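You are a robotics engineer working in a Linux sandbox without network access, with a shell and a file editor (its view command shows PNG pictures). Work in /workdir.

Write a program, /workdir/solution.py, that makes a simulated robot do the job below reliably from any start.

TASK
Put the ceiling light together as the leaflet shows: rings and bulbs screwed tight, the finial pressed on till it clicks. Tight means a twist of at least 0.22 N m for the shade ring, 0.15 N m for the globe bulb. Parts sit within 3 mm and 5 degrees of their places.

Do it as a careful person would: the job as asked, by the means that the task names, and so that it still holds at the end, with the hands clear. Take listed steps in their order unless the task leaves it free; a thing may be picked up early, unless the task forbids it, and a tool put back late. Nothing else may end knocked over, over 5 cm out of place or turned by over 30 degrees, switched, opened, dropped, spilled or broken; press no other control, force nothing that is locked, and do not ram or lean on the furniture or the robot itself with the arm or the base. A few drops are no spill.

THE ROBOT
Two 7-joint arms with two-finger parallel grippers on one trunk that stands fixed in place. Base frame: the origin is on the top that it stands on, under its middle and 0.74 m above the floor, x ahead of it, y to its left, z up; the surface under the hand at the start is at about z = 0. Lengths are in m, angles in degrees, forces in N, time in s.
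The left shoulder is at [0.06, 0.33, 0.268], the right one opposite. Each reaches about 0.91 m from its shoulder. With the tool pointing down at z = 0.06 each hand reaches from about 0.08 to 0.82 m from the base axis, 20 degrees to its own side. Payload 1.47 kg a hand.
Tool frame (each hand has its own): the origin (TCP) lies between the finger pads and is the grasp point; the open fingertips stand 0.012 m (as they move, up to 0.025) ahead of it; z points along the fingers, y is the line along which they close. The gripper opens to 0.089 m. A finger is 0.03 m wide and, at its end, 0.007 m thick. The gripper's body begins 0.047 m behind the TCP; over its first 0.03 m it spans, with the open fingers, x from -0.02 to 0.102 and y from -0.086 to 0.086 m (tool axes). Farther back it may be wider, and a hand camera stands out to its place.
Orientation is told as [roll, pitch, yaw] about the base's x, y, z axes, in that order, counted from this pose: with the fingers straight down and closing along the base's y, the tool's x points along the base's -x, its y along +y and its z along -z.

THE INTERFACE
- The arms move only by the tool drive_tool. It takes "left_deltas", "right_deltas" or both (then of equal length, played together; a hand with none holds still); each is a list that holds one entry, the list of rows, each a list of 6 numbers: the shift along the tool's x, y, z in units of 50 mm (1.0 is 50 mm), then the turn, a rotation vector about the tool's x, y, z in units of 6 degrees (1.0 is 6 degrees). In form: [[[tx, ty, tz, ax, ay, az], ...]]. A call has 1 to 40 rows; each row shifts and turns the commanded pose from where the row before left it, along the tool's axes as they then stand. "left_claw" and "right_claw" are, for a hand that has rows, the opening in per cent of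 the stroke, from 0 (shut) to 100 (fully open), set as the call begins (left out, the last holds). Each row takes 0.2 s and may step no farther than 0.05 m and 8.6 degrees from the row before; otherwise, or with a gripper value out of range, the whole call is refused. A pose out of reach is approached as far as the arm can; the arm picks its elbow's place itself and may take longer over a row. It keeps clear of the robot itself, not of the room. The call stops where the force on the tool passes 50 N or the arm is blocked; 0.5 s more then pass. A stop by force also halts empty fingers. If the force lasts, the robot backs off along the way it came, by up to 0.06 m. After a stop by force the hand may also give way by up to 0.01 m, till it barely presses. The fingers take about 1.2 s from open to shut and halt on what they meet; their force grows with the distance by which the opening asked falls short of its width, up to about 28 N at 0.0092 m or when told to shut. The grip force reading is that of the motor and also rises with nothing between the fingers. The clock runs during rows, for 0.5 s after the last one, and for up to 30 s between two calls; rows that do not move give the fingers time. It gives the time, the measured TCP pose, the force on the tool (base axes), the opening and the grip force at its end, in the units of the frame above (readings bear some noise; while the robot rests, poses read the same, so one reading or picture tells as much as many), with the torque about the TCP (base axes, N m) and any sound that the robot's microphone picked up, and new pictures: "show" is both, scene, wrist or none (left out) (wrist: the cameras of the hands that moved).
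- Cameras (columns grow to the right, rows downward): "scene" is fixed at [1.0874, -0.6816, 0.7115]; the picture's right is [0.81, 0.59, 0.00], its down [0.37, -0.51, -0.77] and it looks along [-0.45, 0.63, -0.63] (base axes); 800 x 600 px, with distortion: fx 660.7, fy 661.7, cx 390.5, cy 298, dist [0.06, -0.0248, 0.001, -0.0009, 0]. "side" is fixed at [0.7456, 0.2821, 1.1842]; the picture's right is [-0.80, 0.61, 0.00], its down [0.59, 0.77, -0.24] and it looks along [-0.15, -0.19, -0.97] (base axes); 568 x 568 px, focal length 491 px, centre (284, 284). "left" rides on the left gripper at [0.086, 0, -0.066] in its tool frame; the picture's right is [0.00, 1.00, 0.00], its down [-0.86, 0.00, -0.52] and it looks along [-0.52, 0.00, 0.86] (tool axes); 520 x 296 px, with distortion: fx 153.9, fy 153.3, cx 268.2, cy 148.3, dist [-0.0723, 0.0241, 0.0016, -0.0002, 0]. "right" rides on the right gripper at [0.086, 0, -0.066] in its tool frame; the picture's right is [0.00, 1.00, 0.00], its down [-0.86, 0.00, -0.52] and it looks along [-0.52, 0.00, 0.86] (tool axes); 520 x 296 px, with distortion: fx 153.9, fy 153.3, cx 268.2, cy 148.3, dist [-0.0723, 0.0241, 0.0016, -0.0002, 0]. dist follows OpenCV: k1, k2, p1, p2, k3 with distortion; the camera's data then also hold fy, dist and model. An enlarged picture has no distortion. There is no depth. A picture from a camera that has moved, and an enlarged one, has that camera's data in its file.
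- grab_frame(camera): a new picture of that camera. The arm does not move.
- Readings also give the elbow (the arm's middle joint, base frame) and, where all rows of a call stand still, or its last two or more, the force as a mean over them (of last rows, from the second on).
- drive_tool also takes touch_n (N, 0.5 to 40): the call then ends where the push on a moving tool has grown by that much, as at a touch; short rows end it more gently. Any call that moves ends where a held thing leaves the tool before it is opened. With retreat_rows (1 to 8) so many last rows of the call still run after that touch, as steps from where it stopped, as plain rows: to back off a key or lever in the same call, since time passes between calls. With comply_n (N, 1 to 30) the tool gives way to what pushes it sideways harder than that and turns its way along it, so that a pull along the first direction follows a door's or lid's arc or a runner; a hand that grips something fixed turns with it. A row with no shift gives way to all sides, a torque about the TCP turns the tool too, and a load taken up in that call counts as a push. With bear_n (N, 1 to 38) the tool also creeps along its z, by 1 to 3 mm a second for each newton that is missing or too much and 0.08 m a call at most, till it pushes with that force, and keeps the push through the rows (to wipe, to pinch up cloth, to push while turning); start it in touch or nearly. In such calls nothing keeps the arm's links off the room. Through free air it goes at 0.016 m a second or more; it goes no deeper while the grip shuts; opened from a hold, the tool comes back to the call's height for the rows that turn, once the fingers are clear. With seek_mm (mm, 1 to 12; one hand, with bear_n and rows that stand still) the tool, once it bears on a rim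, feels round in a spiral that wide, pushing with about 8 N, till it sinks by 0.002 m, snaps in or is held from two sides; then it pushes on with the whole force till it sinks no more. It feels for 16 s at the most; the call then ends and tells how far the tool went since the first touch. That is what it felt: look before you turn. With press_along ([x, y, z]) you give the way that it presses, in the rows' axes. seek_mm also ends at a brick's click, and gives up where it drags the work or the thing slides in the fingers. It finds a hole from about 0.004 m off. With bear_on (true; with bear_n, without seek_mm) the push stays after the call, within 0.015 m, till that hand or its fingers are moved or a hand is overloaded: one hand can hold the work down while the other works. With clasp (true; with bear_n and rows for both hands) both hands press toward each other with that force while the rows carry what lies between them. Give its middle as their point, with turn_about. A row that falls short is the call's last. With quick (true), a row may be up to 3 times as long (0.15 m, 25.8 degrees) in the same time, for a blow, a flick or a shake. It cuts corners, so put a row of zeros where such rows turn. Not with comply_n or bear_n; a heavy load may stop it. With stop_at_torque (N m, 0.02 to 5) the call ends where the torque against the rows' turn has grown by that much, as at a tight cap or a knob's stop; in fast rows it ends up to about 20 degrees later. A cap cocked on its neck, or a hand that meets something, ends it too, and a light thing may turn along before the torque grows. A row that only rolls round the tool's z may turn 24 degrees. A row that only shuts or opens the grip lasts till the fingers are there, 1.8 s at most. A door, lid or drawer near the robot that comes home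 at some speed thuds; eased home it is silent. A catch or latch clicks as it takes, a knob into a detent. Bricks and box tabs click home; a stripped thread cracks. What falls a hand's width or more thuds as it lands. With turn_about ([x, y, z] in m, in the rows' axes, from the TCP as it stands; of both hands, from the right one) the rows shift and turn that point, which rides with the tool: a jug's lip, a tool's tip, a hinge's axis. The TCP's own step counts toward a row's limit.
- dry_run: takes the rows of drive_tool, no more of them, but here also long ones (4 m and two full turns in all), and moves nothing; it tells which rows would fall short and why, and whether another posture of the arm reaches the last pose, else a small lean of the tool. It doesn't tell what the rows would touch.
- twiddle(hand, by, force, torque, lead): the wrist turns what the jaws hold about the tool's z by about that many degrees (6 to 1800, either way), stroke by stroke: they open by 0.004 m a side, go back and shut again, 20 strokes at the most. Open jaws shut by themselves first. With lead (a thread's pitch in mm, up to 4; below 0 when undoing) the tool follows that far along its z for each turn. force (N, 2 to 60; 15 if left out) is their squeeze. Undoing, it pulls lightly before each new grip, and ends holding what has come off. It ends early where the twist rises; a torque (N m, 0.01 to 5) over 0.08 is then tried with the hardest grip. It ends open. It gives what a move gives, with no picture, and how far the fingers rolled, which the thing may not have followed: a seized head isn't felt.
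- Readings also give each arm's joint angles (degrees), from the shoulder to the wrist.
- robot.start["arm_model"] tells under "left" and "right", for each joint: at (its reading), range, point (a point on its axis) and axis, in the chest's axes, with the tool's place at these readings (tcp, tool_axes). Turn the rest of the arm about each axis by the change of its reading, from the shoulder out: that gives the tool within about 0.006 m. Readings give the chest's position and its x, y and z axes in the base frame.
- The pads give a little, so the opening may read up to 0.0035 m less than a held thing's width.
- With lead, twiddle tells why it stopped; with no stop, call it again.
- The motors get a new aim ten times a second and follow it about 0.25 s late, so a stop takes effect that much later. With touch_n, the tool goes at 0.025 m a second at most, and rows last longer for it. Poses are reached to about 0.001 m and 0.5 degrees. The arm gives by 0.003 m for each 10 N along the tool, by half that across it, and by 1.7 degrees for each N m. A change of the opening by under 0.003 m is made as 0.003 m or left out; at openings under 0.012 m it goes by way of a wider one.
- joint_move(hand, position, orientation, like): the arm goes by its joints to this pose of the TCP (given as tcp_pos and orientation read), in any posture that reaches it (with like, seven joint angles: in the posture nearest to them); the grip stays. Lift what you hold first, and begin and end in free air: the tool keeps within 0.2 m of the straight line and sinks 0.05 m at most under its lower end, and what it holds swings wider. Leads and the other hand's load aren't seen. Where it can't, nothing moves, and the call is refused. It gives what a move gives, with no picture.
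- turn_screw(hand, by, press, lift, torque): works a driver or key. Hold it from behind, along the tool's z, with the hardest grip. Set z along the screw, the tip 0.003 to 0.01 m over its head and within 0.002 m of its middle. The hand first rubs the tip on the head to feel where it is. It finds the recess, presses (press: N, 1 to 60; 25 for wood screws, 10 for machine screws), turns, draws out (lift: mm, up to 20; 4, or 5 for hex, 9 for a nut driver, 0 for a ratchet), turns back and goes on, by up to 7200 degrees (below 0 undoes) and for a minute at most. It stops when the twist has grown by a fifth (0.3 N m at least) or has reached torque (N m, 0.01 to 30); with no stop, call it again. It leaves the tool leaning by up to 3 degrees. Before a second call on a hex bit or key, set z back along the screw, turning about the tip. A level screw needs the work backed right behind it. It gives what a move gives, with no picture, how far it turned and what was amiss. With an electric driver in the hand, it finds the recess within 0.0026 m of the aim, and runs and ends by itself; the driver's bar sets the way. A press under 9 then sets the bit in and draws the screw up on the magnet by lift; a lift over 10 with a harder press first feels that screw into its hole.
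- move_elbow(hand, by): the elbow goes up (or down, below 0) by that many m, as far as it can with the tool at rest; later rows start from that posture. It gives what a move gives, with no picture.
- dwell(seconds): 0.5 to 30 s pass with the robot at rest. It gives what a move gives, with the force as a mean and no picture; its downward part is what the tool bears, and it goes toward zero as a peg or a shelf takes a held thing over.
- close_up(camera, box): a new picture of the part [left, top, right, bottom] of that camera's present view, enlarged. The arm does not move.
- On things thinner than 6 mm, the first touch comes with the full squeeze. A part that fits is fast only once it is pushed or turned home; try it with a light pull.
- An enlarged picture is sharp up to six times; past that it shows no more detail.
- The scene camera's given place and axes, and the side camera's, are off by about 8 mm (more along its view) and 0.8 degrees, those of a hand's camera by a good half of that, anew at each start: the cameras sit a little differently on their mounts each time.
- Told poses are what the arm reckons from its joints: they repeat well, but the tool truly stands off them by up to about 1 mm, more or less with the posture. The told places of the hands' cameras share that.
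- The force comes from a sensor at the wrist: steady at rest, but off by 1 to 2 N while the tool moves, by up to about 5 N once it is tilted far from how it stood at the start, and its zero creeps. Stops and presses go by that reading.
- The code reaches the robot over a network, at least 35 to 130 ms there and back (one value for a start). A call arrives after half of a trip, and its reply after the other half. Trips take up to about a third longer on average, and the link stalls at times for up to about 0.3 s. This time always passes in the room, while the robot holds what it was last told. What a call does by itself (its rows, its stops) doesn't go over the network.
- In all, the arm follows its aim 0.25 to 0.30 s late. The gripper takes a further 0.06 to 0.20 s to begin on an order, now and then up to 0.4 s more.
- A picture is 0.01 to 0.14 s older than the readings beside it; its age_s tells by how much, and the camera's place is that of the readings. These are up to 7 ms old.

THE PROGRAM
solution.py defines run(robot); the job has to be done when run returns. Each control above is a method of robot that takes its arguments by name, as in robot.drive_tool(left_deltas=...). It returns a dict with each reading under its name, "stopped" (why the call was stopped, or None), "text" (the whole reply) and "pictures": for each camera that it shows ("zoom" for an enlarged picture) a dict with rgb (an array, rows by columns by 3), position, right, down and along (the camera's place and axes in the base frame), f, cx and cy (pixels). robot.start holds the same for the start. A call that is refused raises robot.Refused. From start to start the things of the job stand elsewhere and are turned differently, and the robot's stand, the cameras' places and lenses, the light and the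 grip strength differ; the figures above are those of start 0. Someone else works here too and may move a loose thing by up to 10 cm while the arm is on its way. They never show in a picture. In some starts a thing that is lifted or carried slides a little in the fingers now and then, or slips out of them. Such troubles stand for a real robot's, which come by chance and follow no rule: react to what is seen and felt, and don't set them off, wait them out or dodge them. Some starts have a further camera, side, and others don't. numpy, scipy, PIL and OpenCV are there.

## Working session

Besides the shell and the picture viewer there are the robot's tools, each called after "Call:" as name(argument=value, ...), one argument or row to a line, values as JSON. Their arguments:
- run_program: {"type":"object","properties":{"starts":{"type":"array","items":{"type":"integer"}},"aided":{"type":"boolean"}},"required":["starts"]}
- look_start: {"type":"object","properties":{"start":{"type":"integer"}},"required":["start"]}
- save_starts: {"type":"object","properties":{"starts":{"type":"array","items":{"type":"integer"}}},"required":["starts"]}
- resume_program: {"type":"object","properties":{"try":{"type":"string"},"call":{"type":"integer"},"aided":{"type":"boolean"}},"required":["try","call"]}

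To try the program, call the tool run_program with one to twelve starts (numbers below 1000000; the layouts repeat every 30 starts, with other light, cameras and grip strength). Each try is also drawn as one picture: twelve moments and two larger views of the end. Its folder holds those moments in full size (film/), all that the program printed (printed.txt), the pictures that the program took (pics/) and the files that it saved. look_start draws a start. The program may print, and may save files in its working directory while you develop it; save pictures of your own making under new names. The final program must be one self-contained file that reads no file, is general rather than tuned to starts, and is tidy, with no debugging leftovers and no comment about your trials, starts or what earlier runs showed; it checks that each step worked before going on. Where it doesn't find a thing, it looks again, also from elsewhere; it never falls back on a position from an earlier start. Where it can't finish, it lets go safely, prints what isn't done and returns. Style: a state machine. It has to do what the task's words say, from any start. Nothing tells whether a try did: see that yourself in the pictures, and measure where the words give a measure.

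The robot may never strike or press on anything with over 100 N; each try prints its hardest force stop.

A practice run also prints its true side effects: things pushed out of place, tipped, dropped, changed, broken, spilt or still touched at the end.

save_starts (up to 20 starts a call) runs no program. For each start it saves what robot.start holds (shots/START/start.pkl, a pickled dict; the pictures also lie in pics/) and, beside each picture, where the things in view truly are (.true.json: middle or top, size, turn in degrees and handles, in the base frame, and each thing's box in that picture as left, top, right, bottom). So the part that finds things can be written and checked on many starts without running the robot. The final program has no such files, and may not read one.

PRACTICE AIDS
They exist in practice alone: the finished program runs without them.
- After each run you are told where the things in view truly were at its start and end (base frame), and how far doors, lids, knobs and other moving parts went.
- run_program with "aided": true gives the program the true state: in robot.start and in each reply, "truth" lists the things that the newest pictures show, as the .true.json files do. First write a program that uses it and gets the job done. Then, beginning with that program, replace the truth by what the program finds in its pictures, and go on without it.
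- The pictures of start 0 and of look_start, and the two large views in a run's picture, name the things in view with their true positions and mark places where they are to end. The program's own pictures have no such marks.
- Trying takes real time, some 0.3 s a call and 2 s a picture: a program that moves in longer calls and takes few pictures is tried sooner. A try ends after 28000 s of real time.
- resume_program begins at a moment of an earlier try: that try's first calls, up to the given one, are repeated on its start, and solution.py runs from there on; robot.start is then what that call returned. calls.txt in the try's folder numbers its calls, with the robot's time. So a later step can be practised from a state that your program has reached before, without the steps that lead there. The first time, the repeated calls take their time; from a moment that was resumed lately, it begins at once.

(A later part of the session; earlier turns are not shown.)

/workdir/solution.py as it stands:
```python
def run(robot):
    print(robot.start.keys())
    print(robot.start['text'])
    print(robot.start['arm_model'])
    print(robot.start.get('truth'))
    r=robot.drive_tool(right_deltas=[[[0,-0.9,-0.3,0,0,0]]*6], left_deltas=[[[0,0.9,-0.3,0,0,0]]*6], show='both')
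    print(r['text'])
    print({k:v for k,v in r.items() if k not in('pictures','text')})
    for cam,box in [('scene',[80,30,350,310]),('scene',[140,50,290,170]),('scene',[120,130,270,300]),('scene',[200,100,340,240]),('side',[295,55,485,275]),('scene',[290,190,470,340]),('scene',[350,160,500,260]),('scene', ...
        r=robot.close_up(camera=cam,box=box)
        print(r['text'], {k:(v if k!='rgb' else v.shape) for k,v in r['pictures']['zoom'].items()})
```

View /workdir/tmp/m2.png

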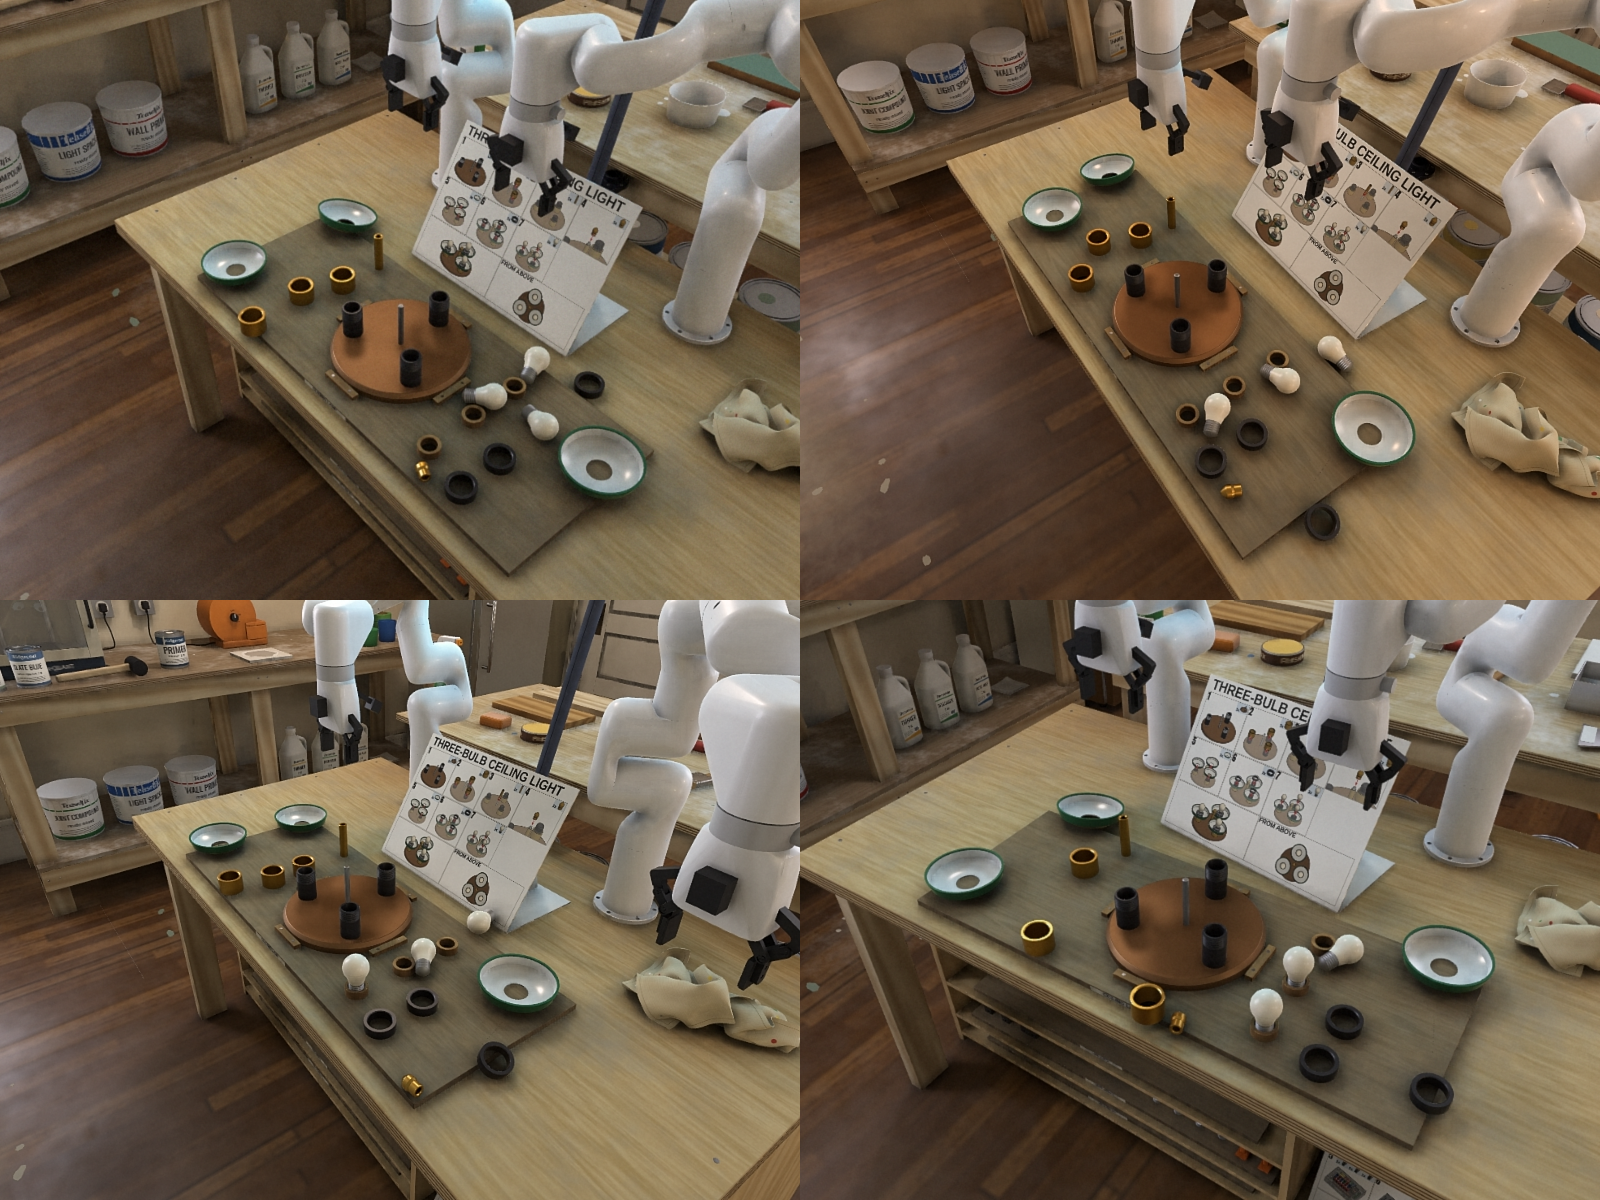

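View /workdir/tmp/m3.png

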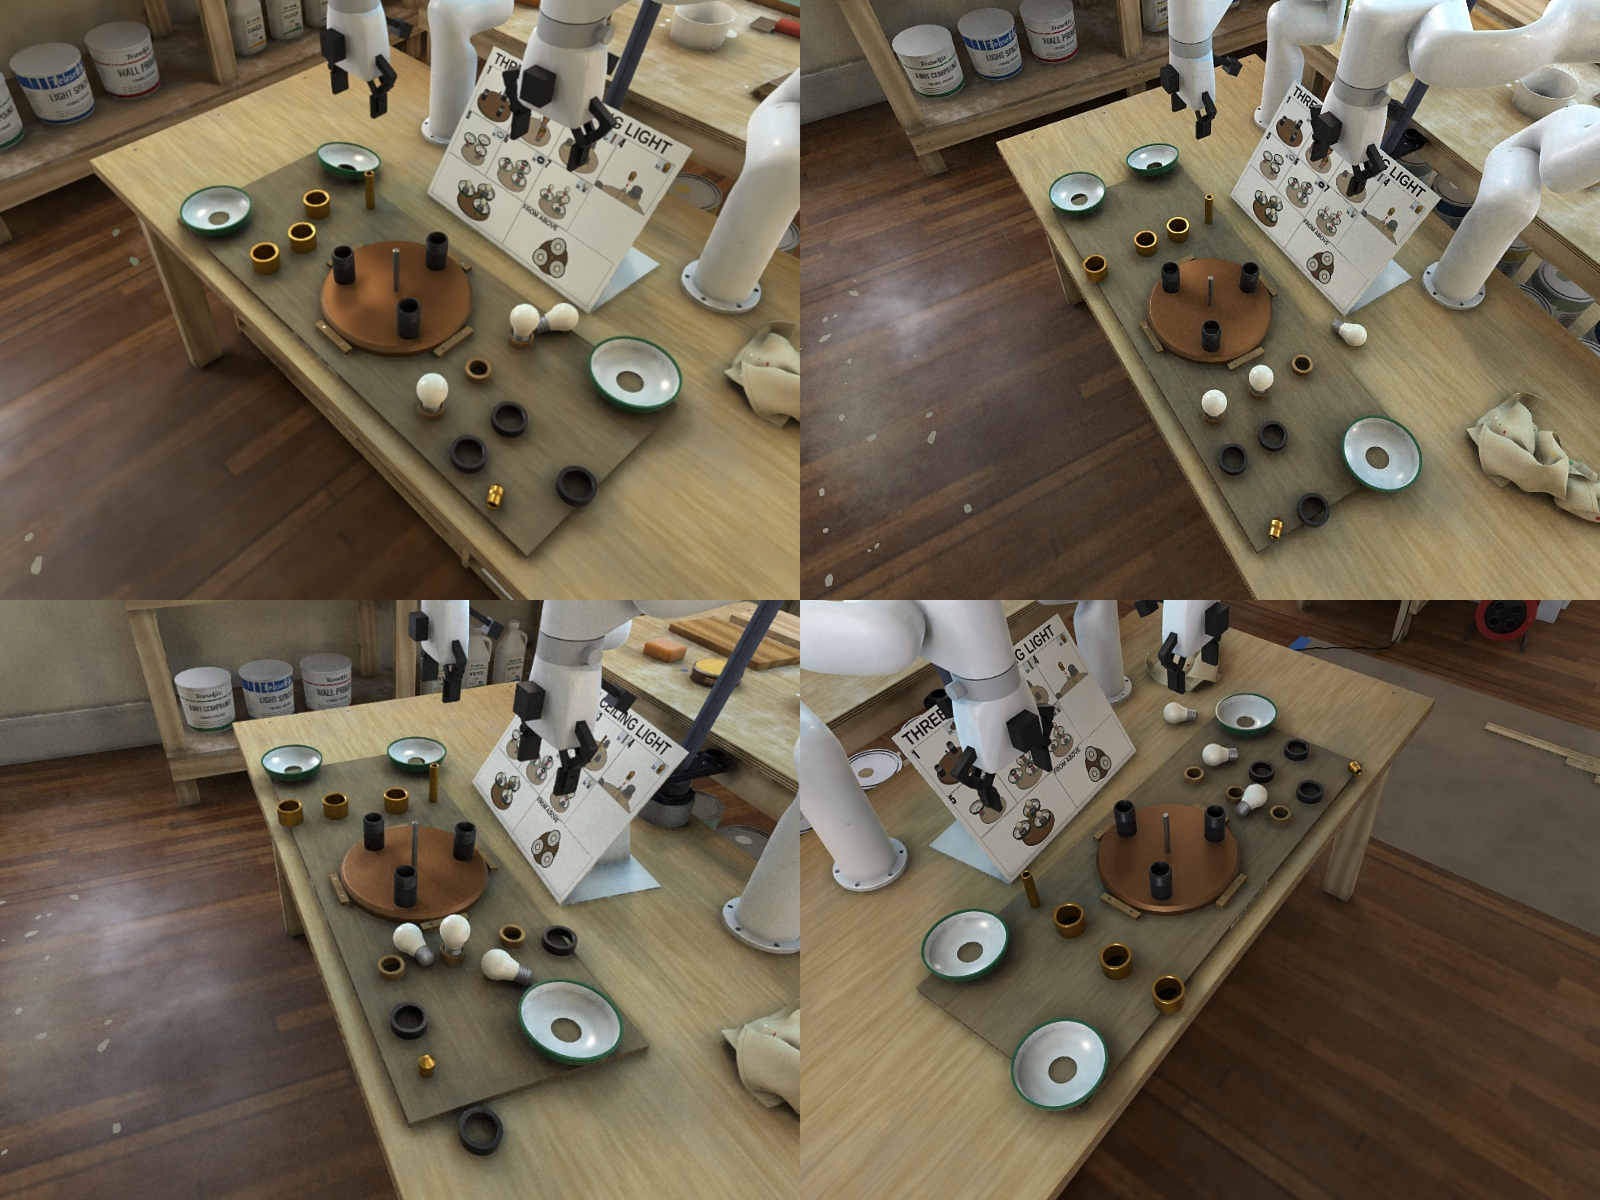

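View /workdir/tmp/m4.png

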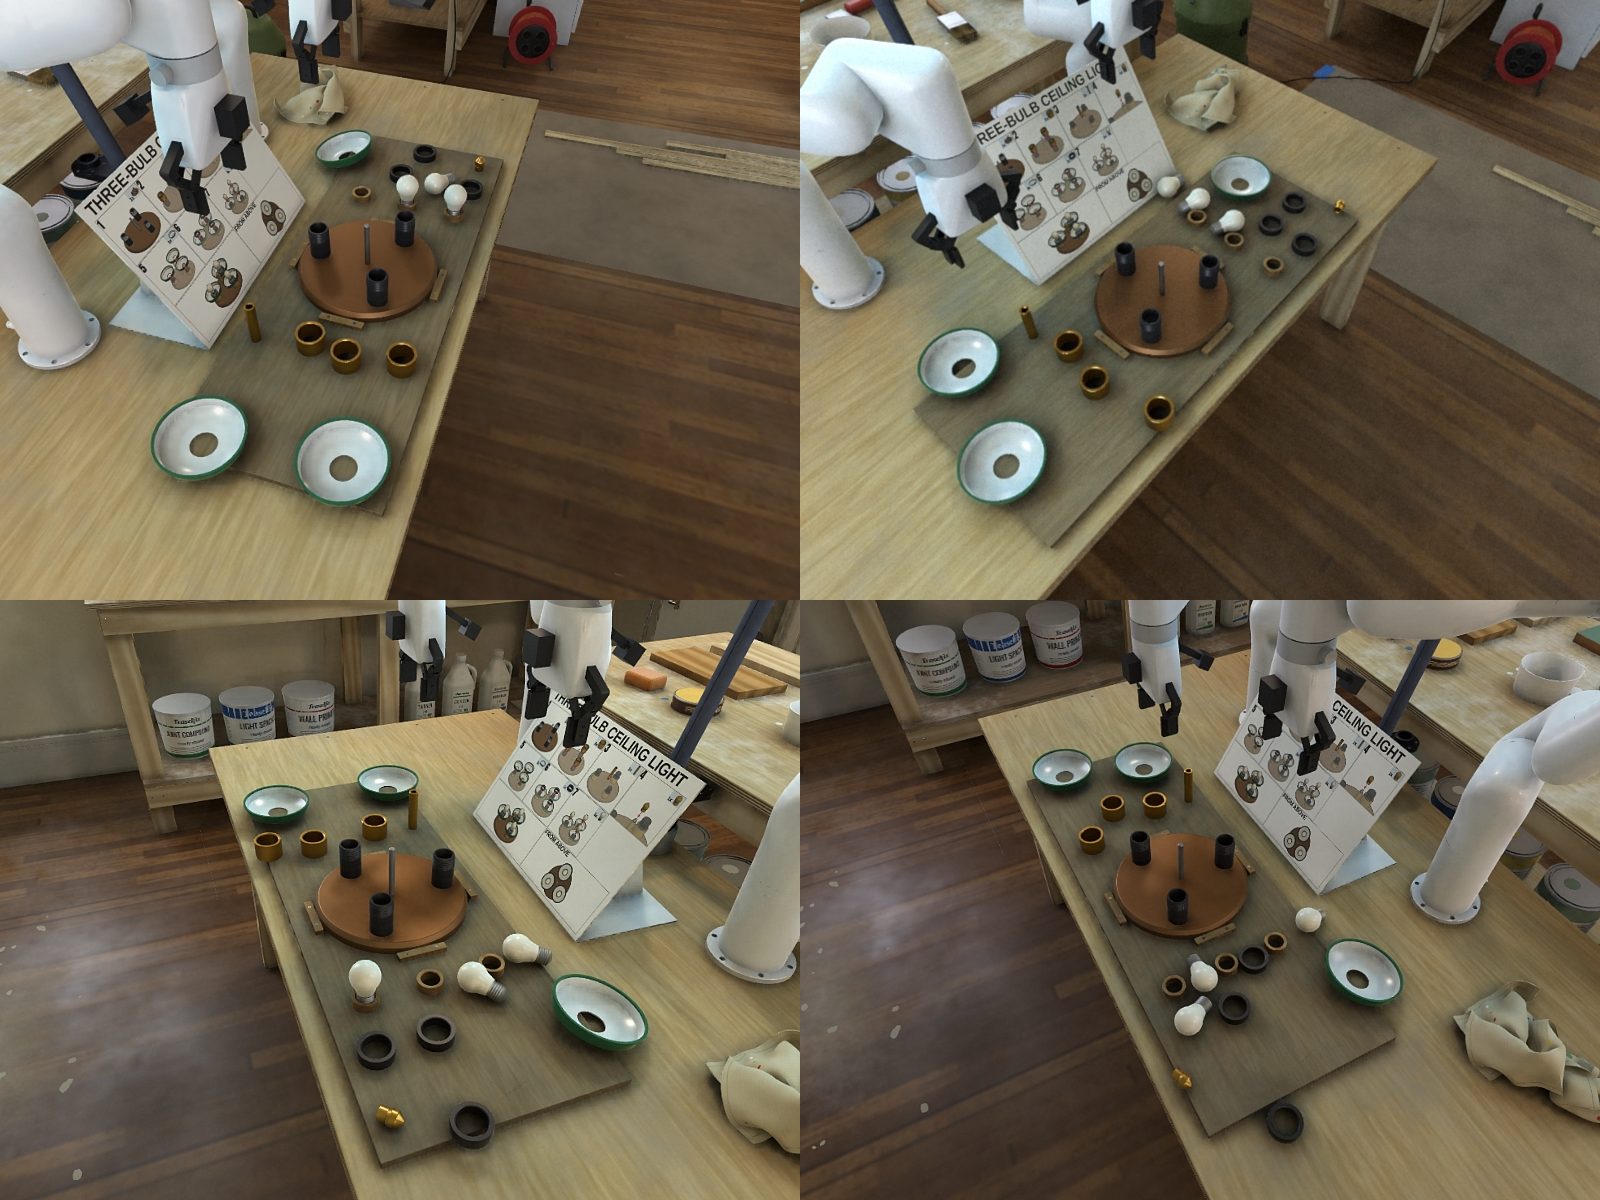

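```bash
cd /workdir; mkdir -p dev; cat > dev/base.py <<'E'
import numpy as np, cv2, pickle, time
from scipy.spatial.transform import Rotation as Rot
R0=np.diag([-1.,1.,-1.])
def ori(yaw=0,pitch=0,roll=0): return Rot.from_euler('xyz',[roll,pitch,yaw],degrees=True).as_matrix()@R0
class Bot:
    def __init__(s,robot):
        s.r=robot; s.last=robot.start
    def pose(s,h):
        return np.array(s.last[h+'_tcp_pos']), Rot.from_euler('xyz',s.last[h+'_orientation'],degrees=True).as_matrix()@R0
    def say(s,h,tag=''):
        l=s.last
        extra=[x for x in l['text'].split('\n') if not x.startswith(('time','left','right','chest'))]
        print(tag,'t',l['time'],l[h+'_tcp_pos'],l[h+'_orientation'],'F',l[h+'_ft_force'],'T',l[h+'_ft_torque'],'w',l[h+'_grip_width'],l[h+'_grasp_force'],'q',l[h+'_joint angles'],l['stopped'],extra)
    def call(s,name,**k):
        r=getattr(s.r,name)(**k)
        if 'left_tcp_pos' in r: s.last=r
        return r
    def rows(s,p0,Ra,p1,Rb,step=0.04,turn=8):
        rv=Rot.from_matrix(Ra.T@Rb).as_rotvec()
        n=max(1,int(np.ceil(max(np.linalg.norm(p1-p0)/step,np.degrees(np.linalg.norm(rv))/turn))))
        out=[];R=Ra
        for i in range(n):
            out.append([*(R.T@(p1-p0)/n/0.05),*(np.degrees(rv)/n/6)]); R=R@Rot.from_rotvec(rv/n).as_matrix()
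        return [[float(x) for x in r] for r in out]
    def go(s,h,p=None,R=None,step=0.04,turn=8,rest=1,**k):
        p0,Ra=s.pose(h)
        p=p0 if p is None else np.array(p,float); R=Ra if R is None else R
        rows=s.rows(p0,Ra,p,R,step,turn)+[[0]*6]*rest
        if 'claw' in k: k[h+'_claw']=k.pop('claw')
        for i in range(0,len(rows),40):
            r=s.call('drive_tool',**{h+'_deltas':[rows[i:i+40]]},**k)
            if r['stopped']: break
        p1,R1=s.pose(h)
        s.say(h,f'go err {np.round((p1-p)*1000,1)} {np.degrees(Rot.from_matrix(R1.T@R).magnitude()):.1f}')
        return r
    def still(s,h,n=1,**k):
        if 'claw' in k: k[h+'_claw']=k.pop('claw')
        r=s.call('drive_tool',**{h+'_deltas':[[[0]*6]*n]},**k); s.say(h,f'still {k}'); return r
    def cam(s,h):
        p,R=s.pose(h)
        a=np.radians(31.17)
        C=R@np.array([[0,1,0],[-np.cos(a),0,-np.sin(a)],[-np.sin(a),0,np.cos(a)]]).T
        return p+R@[0.086,0,-0.066],C
    def zoom(s,h,pt,rad):
        c=s.K[h]
        if h in('left','right'): o,C=s.cam(h)
        else: o,C=np.array(c['position']),np.array([c['right'],c['down'],c['along']]).T
        v=C.T@(np.array(pt)-o)
        pts=v+rad*np.array([[1,0,0],[-1,0,0],[0,1,0],[0,-1,0]])
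        uv=cv2.projectPoints(pts,np.zeros(3),np.zeros(3),np.array([[c['f'],0,c['cx']],[0,c.get('fy',c['f']),c['cy']],[0,0,1]]),np.array(c.get('dist',[0.]*5),float))[0][:,0]
        H,W=c['rgb'].shape[:2]
        box=[int(max(0,uv[:,0].min())),int(max(0,uv[:,1].min())),int(min(W,uv[:,0].max())),int(min(H,uv[:,1].max()))]
        r=s.r.close_up(camera=h,box=box); z=r['pictures']['zoom']
        print('zoom',h,box,z['f'],z['cx'],z['cy'],z['rgb'].shape)
        return r
    @property
    def K(s):
        if not hasattr(s,'_K'):
            s._K=dict(s.r.start.get('pictures',{}))
            for c in ('left','right','scene'):
                if c not in s._K: s._K[c]=s.r.grab_frame(camera=c)['pictures'][c]
        return s._K
    def look(s,h,pt,yaw,dist,rad,ang=15,pitch=0):
        R=ori(yaw,pitch); a=np.radians(ang)
        p=np.array(pt)-R@(np.array([0.086,0,-0.066])+dist*np.array([-np.sin(a),0,np.cos(a)]))
        s.go(h,p,R,rest=2); return s.zoom(h,pt,rad)
E
cat > dev/e1.py <<'E'
def run(robot):
    b=Bot(robot)
    b.go('right',[0.4,-0.45,0.3],ori(0))
    b.still('right',5)
    b.go('right',[0.4,-0.45,0.3],ori(0))
    b.go('right',[0.4,-0.45,0.3],ori(0))
    c=[0.55,0.03,0.07]
    for yaw in (0,70,140,210):
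        b.look('left',c,yaw,0.28,0.11)
    b.look('left',[0.565,0.235,0.05],140,0.2,0.05,ang=30)
    b.look('left',[0.498,0.268,0.03],90,0.2,0.05,ang=0)
    b.zoom('left',[0.465,0.235,0.02],0.03)
    b.look('left',[0.574,0.323,0.02],90,0.17,0.035,ang=10)
    b.look('left',[0.67,0.461,0.023],90,0.15,0.025,ang=0)
    robot.grab_frame(camera='left')
    b.look('left',[0.52,0.35,0.023],90,0.45,0.2,ang=15,pitch=15)
    robot.grab_frame(camera='left')
    b.look('right',[0.412,-0.362,0.03],-30,0.22,0.08,ang=15)
    b.look('right',[0.498,-0.208,0.03],-90,0.2,0.04,ang=15)
    b.zoom('right',[0.425,-0.185,0.06],0.04)
    for yaw in (-160,-90,-10):
        b.look('right',c,yaw,0.28,0.11)
    print(robot.dry_run(right_deltas=[[[0,0,0,0,0,-10],[0,0,0,0,0,-10],[-20,0,0,0,0,0]]]))
    print(robot.dry_run(right_deltas=[[[0,0,0,0,0,10]]]))
E
cat dev/base.py dev/e1.py > solution.py
```

```text
(no output)
```

Call:
run_program(
  starts=[0],
  aided=true,
)

```text
start 0: the program ran to its end; ended at 42 s after 38 calls; force stops 0; side effects: none; picture: runs/004_start0/film.png
truly, at the start (base frame, m): socket sleeve middle [0.677, -0.224, 0.029], turned -97.0 degrees; enamel shade middle [0.67, -0.354, 0.028], turned -174.0 degrees; socket sleeve middle [0.579, -0.155, 0.029], turned 167.0 degrees; enamel shade middle [0.412, -0.362, 0.028], turned 81.0 degrees; socket sleeve middle [0.498, -0.208, 0.029], turned 48.0 degrees; enamel shade middle [0.436, 0.458, 0.028], turned -39.0 degrees; stem tube middle [0.425, -0.185, 0.053], turned 90.0 degrees; shade ring middle [0.574, 0.323, 0.02], turned 4.0 degrees; shade ring middle [0.569, 0.421, 0.02], turned 92.0 degrees; shade ring middle [0.68, 0.325, 0.02], turned 90.0 degrees; globe bulb middle [0.431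, 0.211, 0.031], turned -75.0 degrees; globe bulb middle [0.565, 0.235, 0.05], turned 90.0 degrees; globe bulb middle [0.498, 0.268, 0.031], turned 66.0 degrees; finial middle [0.67, 0.461, 0.023], turned -35.0 degrees; light leaflet middle [0.213, 0.012, 0.133], turned 101.0 degrees; lamp canopy middle [0.55, 0.03, 0.068], turned 90.0 degrees
truly, at the end (base frame, m): socket sleeve middle [0.677, -0.224, 0.029], turned -97.0 degrees; enamel shade middle [0.67, -0.354, 0.028], turned -174.0 degrees; socket sleeve middle [0.579, -0.155, 0.029], turned 167.0 degrees; enamel shade middle [0.412, -0.362, 0.028], turned 81.0 degrees; socket sleeve middle [0.498, -0.208, 0.029], turned 48.0 degrees; enamel shade middle [0.436, 0.458, 0.028], turned -39.0 degrees; stem tube middle [0.425, -0.185, 0.053], turned 90.0 degrees; shade ring middle [0.574, 0.323, 0.02], turned 4.0 degrees; shade ring middle [0.569, 0.421, 0.02], turned 92.0 degrees; shade ring middle [0.68, 0.325, 0.02], turned 90.0 degrees; globe bulb middle [0.431, 0.211, 0.031], turned -75.0 degrees; globe bulb middle [0.565, 0.235, 0.05], turned 90.0 degrees; globe bulb middle [0.498, 0.268, 0.031], turned 66.0 degrees; finial middle [0.67, 0.461, 0.023], turned -35.0 degrees; lamp canopy middle [0.55, 0.03, 0.068], turned 90.0 degrees; lamp work board middle [0.555, 0.03, 0.015], turned 90.0 degrees
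 0.03, 0.015], 'size': [0.88, 0.34, 0.03], 'yaw': 90.0, 'tilt': 0, 'foot_top_z': [0.0, 0.03]}], 'pictures': {}}
{'stopped': None, 'text': 'every row is in reach', 'every row is in reach': '', 'truth': [{'name': 'socket sleeve', 'centre': [0.677, -0.224, 0.029], 'size': [0.05, 0.05, 0.034], 'yaw': -97.0, 'tilt': 0, 'foot_top_z': [0.012, 0.046]}, {'name': 'enamel shade', 'centre': [0.67, -0.354, 0.028], 'size': [0.134, 0.134, 0.031], 'yaw': -174.0, 'tilt': 0, 'foot_top_z': [0.012, 0.043]}, {'name': 'socket sleeve', 'centre': [0.579, -0.155, 0.029], 'size': [0.05, 0.05, 0.034], 'yaw': 167.0, 'tilt': 0, 'foot_top_z': [0.012, 0.046]}, {'name': 'enamel shade', 'centre': [0.412, -0.362, 0.028], 'size': [0.134, 0.134, 0.031], 'yaw': 81.0, 'tilt': 0, 'foot_top_z': [0.012, 0.043]}, {'name': 'socket sleeve', 'centre': [0.498, -0.208, 0.029], 'size': [0.05, 0.05, 0.034], 'yaw': 48.0, 'tilt': 0, 'foot_top_z': [0.012, 0.046]}, {'name': 'enamel shade', 'centre': [0.436, 0.458, 0.028], 'size': [0.134, 0.134, 0.031], 'yaw': -39.0, 'tilt': 0, 'foot_top_z': [0.012, 0.043]}, {'name': 'stem tube', 'centre': [0.425, -0.185, 0.053], 'size': [0.018, 0.018, 0.082], 'yaw': 90.0, 'tilt': 0, 'foot_top_z': [0.012, 0.094]}, {'name': 'shade ring', 'centre': [0.574, 0.323, 0.02], 'size': [0.053, 0.053, 0.016], 'yaw': 4.0, 'tilt': 0, 'foot_top_z': [0.012, 0.028]}, {'name': 'shade ring', 'centre': [0.569, 0.421, 0.02], 'size': [0.053, 0.053, 0.016], 'yaw': 92.0, 'tilt': 0, 'foot_top_z': [0.012, 0.028]}, {'name': 'shade ring', 'centre': [0.68, 0.325, 0.02], 'size': [0.053, 0.053, 0.016], 'yaw': 90.0, 'tilt': 0, 'foot_top_z': [0.012, 0.028]}, {'name': 'globe bulb', 'centre': [0.431, 0.211, 0.031], 'size': [0.045, 0.045, 0.076], 'yaw': -75.0, 'tilt': 78, 'foot_top_z': [-0.004, 0.065]}, {'name': 'globe bulb',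 'centre': [0.565, 0.235, 0.05], 'size': [0.045, 0.045, 0.076], 'yaw': 90.0, 'tilt': 0, 'foot_top_z': [0.012, 0.088]}, {'name': 'globe bulb', 'centre': [0.498, 0.268, 0.031], 'size': [0.045, 0.045, 0.076], 'yaw': 66.0, 'tilt': 78, 'foot_top_z': [-0.004, 0.065]}, {'name': 'finial', 'centre': [0.67, 0.461, 0.023], 'size': [0.022, 0.022, 0.033], 'yaw': -35.0, 'tilt': 93, 'foot_top_z': [0.009, 0.036]}, {'name': 'lamp canopy', 'centre': [0.55, 0.03, 0.068], 'size': [0.26, 0.26, 0.112], 'yaw': 90.0, 'tilt': 0, 'foot_top_z': [0.012, 0.124]}, {'name': 'lamp work board', 'centre': [0.555, 0.03, 0.015], 'size': [0.88, 0.34, 0.03], 'yaw': 90.0, 'tilt': 0, 'foot_top_z': [0.0, 0.03]}], 'pictures': {}}
```

```bash
cd /workdir; d=$(ls -d runs/* | tail -1); cut -c1-250 $d/printed.txt | head -30; cat > dev/mont.py <<'E'
import sys,cv2,numpy as np,os
def mont(files,out,cols=3,size=None):
    ims=[]
    for f in files:
        im=cv2.imread(f) if isinstance(f,str) else f
        if size is None: size=im.shape[1::-1]
        s=min(size[0]/im.shape[1],size[1]/im.shape[0])
        if s!=1: im=cv2.resize(im,None,fx=s,fy=s,interpolation=cv2.INTER_AREA)
        c=np.zeros((size[1],size[0],3),np.uint8); c[:im.shape[0],:im.shape[1]]=im[:size[1],:size[0]]
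        if isinstance(f,str): cv2.putText(c,os.path.basename(f)[:-4],(3,14),0,0.45,(0,255,255),1)
        ims.append(c)
    while len(ims)%cols: ims.append(ims[0]*0)
    cv2.imwrite(out,np.vstack([np.hstack(ims[i:i+cols]) for i in range(0,len(ims),cols)]))
if __name__=='__main__':
    mont(sys.argv[2:],'/workdir/tmp/m.png',int(sys.argv[1]))
E
python3 dev/mont.py 3 $(ls $d/pics/*.png | grep -v 000_)
```

```text
go err [ 0.   0.2 -0.6] 0.1 t 2.0 [0.4, -0.4498, 0.2994] [0.1, 0.0, -0.1] F [0.0, 0.1, 0.0] T [-0.01, -0.01, -0.01] w 0.0888 0.0 q [60.9, -53.3, -53.6, 124.4, -40.1, 93.1, -160.7] None []
still {} t 3.6 [0.4001, -0.4496, 0.2994] [0.0, 0.0, -0.1] F [0.1, 0.1, 0.1] T [-0.02, 0.01, -0.01] w 0.0888 0.0 q [60.9, -53.2, -53.6, 124.4, -40.2, 93.1, -160.7] None []
go err [0.  0.3 0.4] 0.1 t 4.6 [0.4, -0.4497, 0.3004] [0.0, 0.0, -0.1] F [0.0, 0.2, -0.1] T [-0.03, -0.01, -0.01] w 0.0888 0.1 q [60.9, -53.2, -53.5, 124.2, -40.1, 93.2, -160.7] None []
go err [ 0.7 -0.6  0.4] 0.4 t 5.6 [0.4007, -0.4506, 0.3004] [0.0, 0.0, 0.4] F [0.0, 0.1, 0.0] T [-0.02, 0.0, 0.0] w 0.0888 0.1 q [61.1, -53.2, -53.7, 124.1, -40.2, 93.3, -161.2] None []
go err [-0.3  0.3 -0.5] 0.0 t 7.8 [0.5632, 0.0303, 0.274] [0.0, 0.0, 0.0] F [-0.2, -0.3, -0.3] T [0.03, -0.03, -0.01] w 0.0888 0.1 q [52.9, 24.4, -29.1, 80.3, 11.8, 78.4, -156.4] None []
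zoom left [206, 44, 329, 166] 357.3 261.5 253.5 (295, 520, 3)
go err [-0.   0.1  1.1] 0.1 t 10.6 [0.5546, 0.0428, 0.2756] [-0.1, 0.0, 69.9] F [-0.2, -0.2, -0.4] T [0.02, -0.04, 0.0] w 0.0888 0.0 q [63.3, 23.7, -42.4, 84.5, 16.1, 77.9, -90.1] None []
zoom left [206, 44, 329, 166] 357.3 261.5 253.5 (295, 520, 3)
go err [ 0.1  0.2 -0.1] 0.4 t 13.5 [0.5397, 0.0389, 0.2744] [-0.2, -0.3, 139.9] F [0.2, 0.0, 0.1] T [0.0, 0.03, 0.0] w 0.0888 0.0 q [73.3, 24.8, -53.3, 87.2, 19.8, 78.3, -21.7] None []
zoom left [206, 43, 330, 166] 354.2 260.3 253.8 (295, 520, 3)
go err [ 0.7 -0.1 -0.2] 0.5 t 16.3 [0.539, 0.0231, 0.2743] [0.3, -0.3, -149.8] F [0.0, 0.0, -0.1] T [-0.01, -0.02, 0.0] w 0.0888 0.0 q [80.0, 32.1, -64.8, 84.7, 29.6, 81.5, 44.5] None []
zoom left [205, 44, 329, 166] 357.3 262.8 253.5 (295, 520, 3)
go err [-0.   0.3  0.5] 0.1 t 19.2 [0.5757, 0.2263, 0.1577] [-0.1, 0.1, 140.0] F [0.1, 0.0, -0.2] T [-0.02, 0.0, 0.0] w 0.0888 0.1 q [60.2, 23.6, -54.6, 109.7, 22.6, 58.0, -44.4] None []
zoom left [230, 106, 306, 183] 582.2 260.5 162.5 (295, 520, 3)
go err [-0.2 -0.3  0.2] 0.4 t 21.6 [0.4978, 0.3537, 0.1642] [-0.3, -0.1, 90.2] F [-0.3, -0.2, -0.4] T [0.03, -0.06, -0.01] w 0.0888 0.0 q [58.4, -3.2, -61.0, 129.9, -3.7, 51.5, -90.0] None []
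zoom left [225, 17, 312, 100] 506.4 258.9 456.2 (295, 520, 3)
zoom left [271, 0, 325, 50] 810.3 93.7 831.1 (295, 520, 3)
go err [ 0.1 -0.2 -0.5] 0.6 t 23.5 [0.5741, 0.3793, 0.1209] [0.5, -0.2, 89.8] F [0.2, -0.7, -0.1] T [0.09, 0.02, -0.01] w 0.0888 0.1 q [42.4, 25.5, -52.4, 113.7, 24.8, 53.3, -112.9] None []
zoom left [233, 57, 300, 122] 669.5 267.4 410.6 (295, 520, 3)
go err [-0.2  0.5 -0.2] 0.3 t 25.6 [0.6698, 0.5475, 0.1068] [-0.2, 0.1, 89.8] F [0.4, -0.1, -0.5] T [0.01, 0.05, 0.01] w 0.0888 0.0 q [8.7, 50.2, -43.5, 75.9, 35.2, 67.3, -128.0] None []
zoom left [238, 30, 297, 85] 763.2 263.7 614.7 (295, 520, 3)
go err [ 0.3 -0.1  0.4] 0.4 t 28.5 [0.5203, 0.4159, 0.3874] [0.1, 15.1, 90.4] F [-0.3, 0.1, -0.1] T [-0.01, -0.06, 0.0] w 0.0888 0.1 q [30.6, 3.9, -51.1, 88.1, 17.2, 94.7, -109.7] None []
zoom left [198, 37, 337, 174] 317.3 261.3 241.4 (295, 520, 3)
go err [-0.7  0.  -0.2] 0.2 t 30.4 [0.4365, -0.3765, 0.1763] [0.0, -0.1, -30.2] F [-0.2, 0.1, -0.1] T [-0.02, -0.04, 0.0] w 0.0888 0.1 q [68.3, -40.0, -67.4, 137.5, -40.4, 66.4, -124.4] None []
zoom right [210, 49, 325, 162] 386.9 261.7 260.4 (295, 520, 3)
go err [-0.2  0.3 -0.5] 0.2 t 33.0 [0.4978, -0.2419, 0.1567] [-0.2, 0.0, -89.9] F [0.0, -0.1, 0.0] T [0.0, -0.02, -0.01] w 0.0888 0.1 q [108.6, -8.4, -95.8, 128.1, -10.5, 51.7, -70.7] None []
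zoom right [236, 73, 300, 136] 699.6 260.9 351.3 (295, 520, 3)
zoom right [160, 53, 236, 129] 558.2 525.0 365.9 (295, 520, 3)
go err [0.5 0.  0.7] 0.2 t 36.0 [0.5378, 0.0254, 0.2752] [-0.2, -0.1, -159.9] F [-0.2, 0.1, -0.1] T [-0.02, -0.02, -0.01] w 0.0888 0.0 q [175.4, -38.5, -116.6, 75.4, -33.7, 85.7, 35.5] None []
zoom right [206, 44, 330, 166] 357.3 260.3 253.5 (295, 520, 3)
```

View /workdir/tmp/m.png

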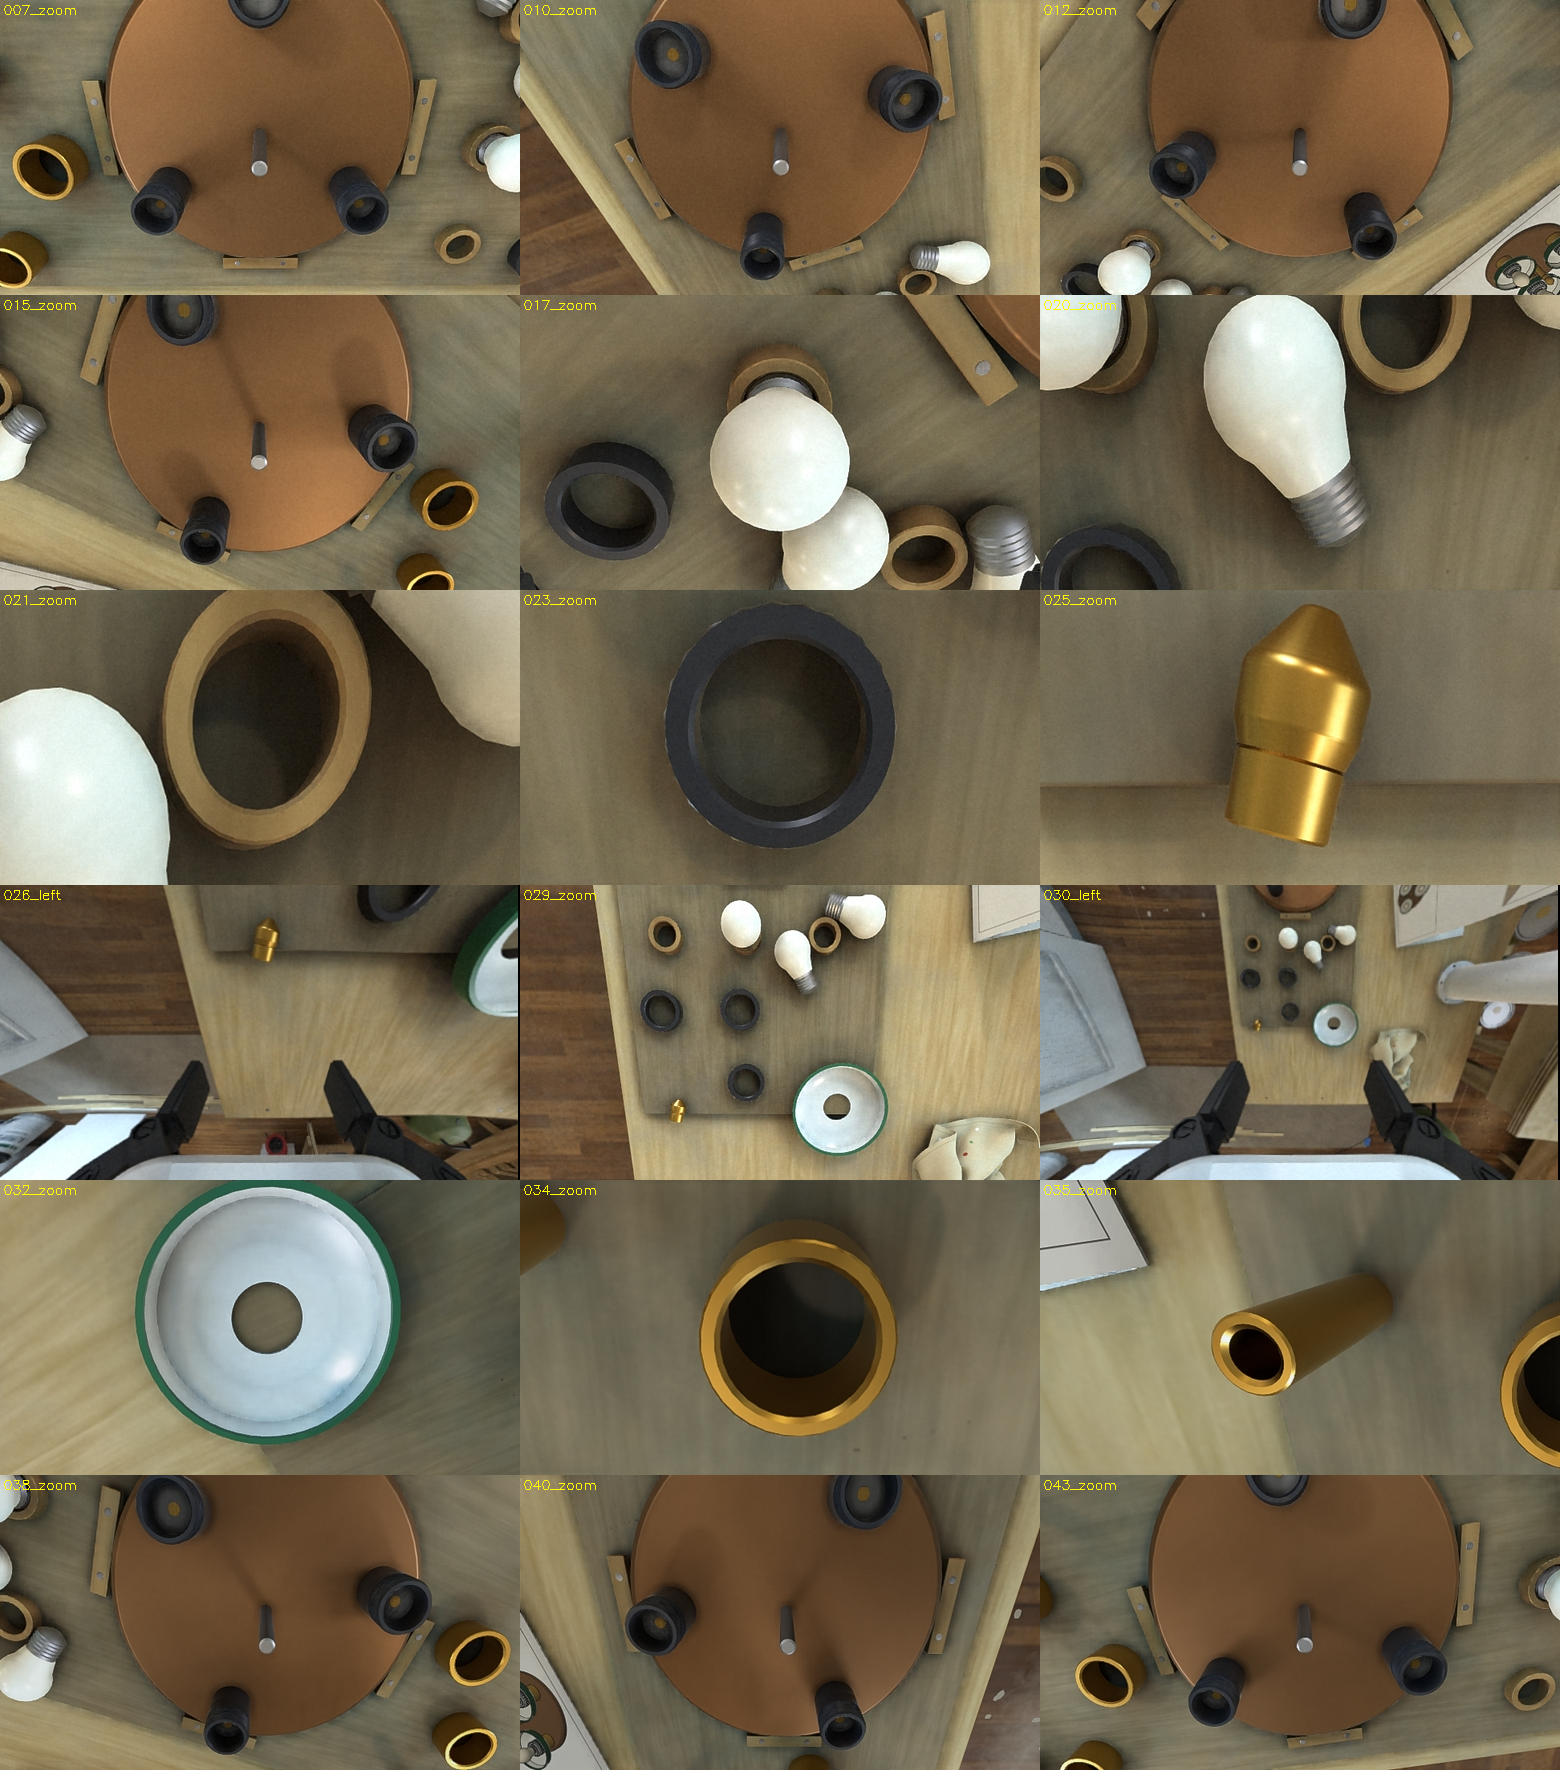

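```bash
cd /workdir; cat > dev/t2.py <<'E'
import cv2,numpy as np,json,pickle
d='runs/004_start0/pics/'
def ft(p):
    p=p.astype(float)+6
    return np.log(p.mean(-1)),np.log(p[...,0]/p[...,2]),np.log(p[...,1]/p[...,0])
for n,f,x,y in [('ring','023',160,130),('board','023',60,130),('boardin','023',260,140),('brass','025',250,130),('brassdark','034',280,220),('sleevein','034',260,130),('copper','007',260,60),('copperR','038',260,60),('socket','007',160,180),('bulb','020',240,90),('cap','020',290,215),('holder','021',180,130),('holderside','017',260,55),('table','029',420,150),('white','032',200,130),('green','032',141,130),('boardR','032',470,130),('tableR','032',50,100),('leaflet','035',40,40),('leafletL','029',490,20),('cloth','029',460,270),('finger','026',190,215)]:
    im=cv2.imread(d+f+('_zoom' if f!='026' else '_left')+'.png')[:,:,::-1]
    p=im[y-2:y+3,x-2:x+3].reshape(-1,3)
    print(n,p.mean(0).round(),p.std(0).round(1),np.round(ft(p.mean(0)),2),np.std(ft(p),1).round(3))
im=cv2.imread(d+'025_zoom.png')[:,:,::-1]; print(im[110,322:338].T)
im=cv2.imread(d+'034_zoom.png')[:,:,::-1]; print(im[160,370:385].T)
a=[cv2.resize(cv2.imread(d+f)[y:y+h,x:x+w],None,fx=3,fy=3,interpolation=cv2.INTER_CUBIC) for f,x,y,w,h in [('025_zoom.png',170,0,180,270),('020_zoom.png',155,0,190,270)]]
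cv2.imwrite('tmp/m.png',np.hstack(a))
E
python3 dev/t2.py; cat runs/004_start0/pics/025_zoom.json; tail -2 runs/004_start0/printed.txt | cut -c1-700
```

```text
ring [46. 47. 49.] [1.1 1.6 1. ] [ 3.97 -0.06  0.02] [0.018 0.026 0.026]
board [124. 114.  87.] [2.  2.2 2.1] [ 4.74  0.34 -0.08] [0.018 0.014 0.009]
boardin [63. 59. 45.] [2.4 2.  2.7] [ 4.12  0.31 -0.06] [0.037 0.026 0.015]
brass [134. 102.  39.] [1.6 1.1 1.2] [ 4.58  1.14 -0.26] [0.011 0.028 0.009]
brassdark [39. 24.  5.] [0.7 0.8 0.6] [ 3.35  1.4  -0.4 ] [0.021 0.044 0.019]
sleevein [17. 15. 11.] [1.  1.1 1.2] [ 3.01  0.29 -0.07] [0.052 0.039 0.03 ]
copper [126.  90.  57.] [2.  1.7 1.6] [ 4.57  0.75 -0.33] [0.016 0.017 0.011]
copperR [94. 66. 41.] [0.7 0.5 0.5] [ 4.29  0.77 -0.33] [0.006 0.009 0.007]
socket [40. 38. 39.] [2.7 2.3 2.7] [ 3.81  0.02 -0.04] [0.047 0.072 0.038]
bulb [228. 239. 229.] [2.3 2.3 2.2] [ 5.47 -0.    0.04] [0.009 0.004 0.004]
cap [129. 128. 125.] [3.9 3.2 3.9] [ 4.89  0.03 -0.  ] [0.027 0.014 0.01 ]
holder [148. 125.  80.] [2.1 2.6 2.2] [ 4.82  0.58 -0.16] [0.018 0.014 0.011]
holderside [92. 70. 43.] [4.6 3.7 3. ] [ 4.31  0.68 -0.26] [0.051 0.023 0.014]
table [196. 178. 129.] [4.6 4.6 4.5] [ 5.16  0.4  -0.1 ] [0.026 0.012 0.006]
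white [154. 165. 165.] [2.2 2.5 2.7] [ 5.12 -0.06  0.06] [0.015 0.005 0.003]
green [54. 98. 74.] [6.5 3.6 1.4] [ 4.4  -0.29  0.55] [0.022 0.093 0.136]
boardR [89. 87. 68.] [1.1 1.4 1.4] [ 4.47  0.25 -0.02] [0.014 0.01  0.007]
tableR [168. 157. 119.] [1.9 2.3 2.1] [ 5.04  0.33 -0.07] [0.014 0.007 0.005]
leaflet [181. 182. 175.] [0.8 0.7 0.7] [5.22 0.03 0.  ] [0.004 0.003 0.003]
leafletL [211. 206. 189.] [1.8 1.6 1.7] [ 5.34  0.11 -0.02] [0.008 0.006 0.006]
cloth [222. 222. 192.] [1.8 2.5 2.5] [ 5.38  0.14 -0.  ] [0.01  0.009 0.007]
finger [30. 29. 26.] [2.1 1.7 1.9] [ 3.54  0.12 -0.02] [0.05  0.037 0.041]
[[102 100  96  91  90  86  87  85  94 102 100  98 100  99  99  99]
 [ 79  76  72  68  66  62  65  65  77  92  93  91  91  92  92  91]
 [ 31  33  30  26  28  28  32  37  54  71  74  74  76  75  77  74]]
[[136 137 137 137 139 128  96  89 104 101  99 100 102 103 104]
 [102 103 103 103 105  97  70  70  90  90  89  90  93  94  95]
 [ 40  41  41  41  45  42  24  33  63  69  69  70  72  72  73]]
{"position": [0.6694, 0.4611, 0.1725], "right": [-1.0, 0.0047, -0.0048], "down": [0.0016, 0.8569, 0.5156], "along": [0.0066, 0.5156, -0.8569], "f": 763.2, "cx": 263.7, "cy": 614.7, "age_s": 0.029}{'stopped': None, 'text': 'right hand would fall short: row 2, 3 (row 2: joint 1, 7 at its end (1 is at the shoulder); short by 0.002 m and 49.0 degrees; no clear posture reaches the last pose from here)', 'right hand would fall short': 'row 2, 3 (row 2: joint 1, 7 at its end (1 is at the shoulder); short by 0.002 m and 49.0 degrees; no clear posture reaches the last pose from here)', 'truth': [{'name': 'socket sleeve', 'centre': [0.677, -0.224, 0.029], 'size': [0.05, 0.05, 0.034], 'yaw': -97.0, 'tilt': 0, 'foot_top_z': [0.012, 0.046]}, {'name': 'enamel shade', 'centre': [0.67, -0.354, 0.028],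 'size': [0.134, 0.134, 0.031], 'yaw': -174.0, 'tilt': 0, 'foot_top_z': [0.012, 0.043]}, {'name': 's
{'stopped': None, 'text': 'every row is in reach', 'every row is in reach': '', 'truth': [{'name': 'socket sleeve', 'centre': [0.677, -0.224, 0.029], 'size': [0.05, 0.05, 0.034], 'yaw': -97.0, 'tilt': 0, 'foot_top_z': [0.012, 0.046]}, {'name': 'enamel shade', 'centre': [0.67, -0.354, 0.028], 'size': [0.134, 0.134, 0.031], 'yaw': -174.0, 'tilt': 0, 'foot_top_z': [0.012, 0.043]}, {'name': 'socket sleeve', 'centre': [0.579, -0.155, 0.029], 'size': [0.05, 0.05, 0.034], 'yaw': 167.0, 'tilt': 0, 'foot_top_z': [0.012, 0.046]}, {'name': 'enamel shade', 'centre': [0.412, -0.362, 0.028], 'size': [0.134, 0.134, 0.031], 'yaw': 81.0, 'tilt': 0, 'foot_top_z': [0.012, 0.043]}, {'name': 'socket sleeve', 'ce
```

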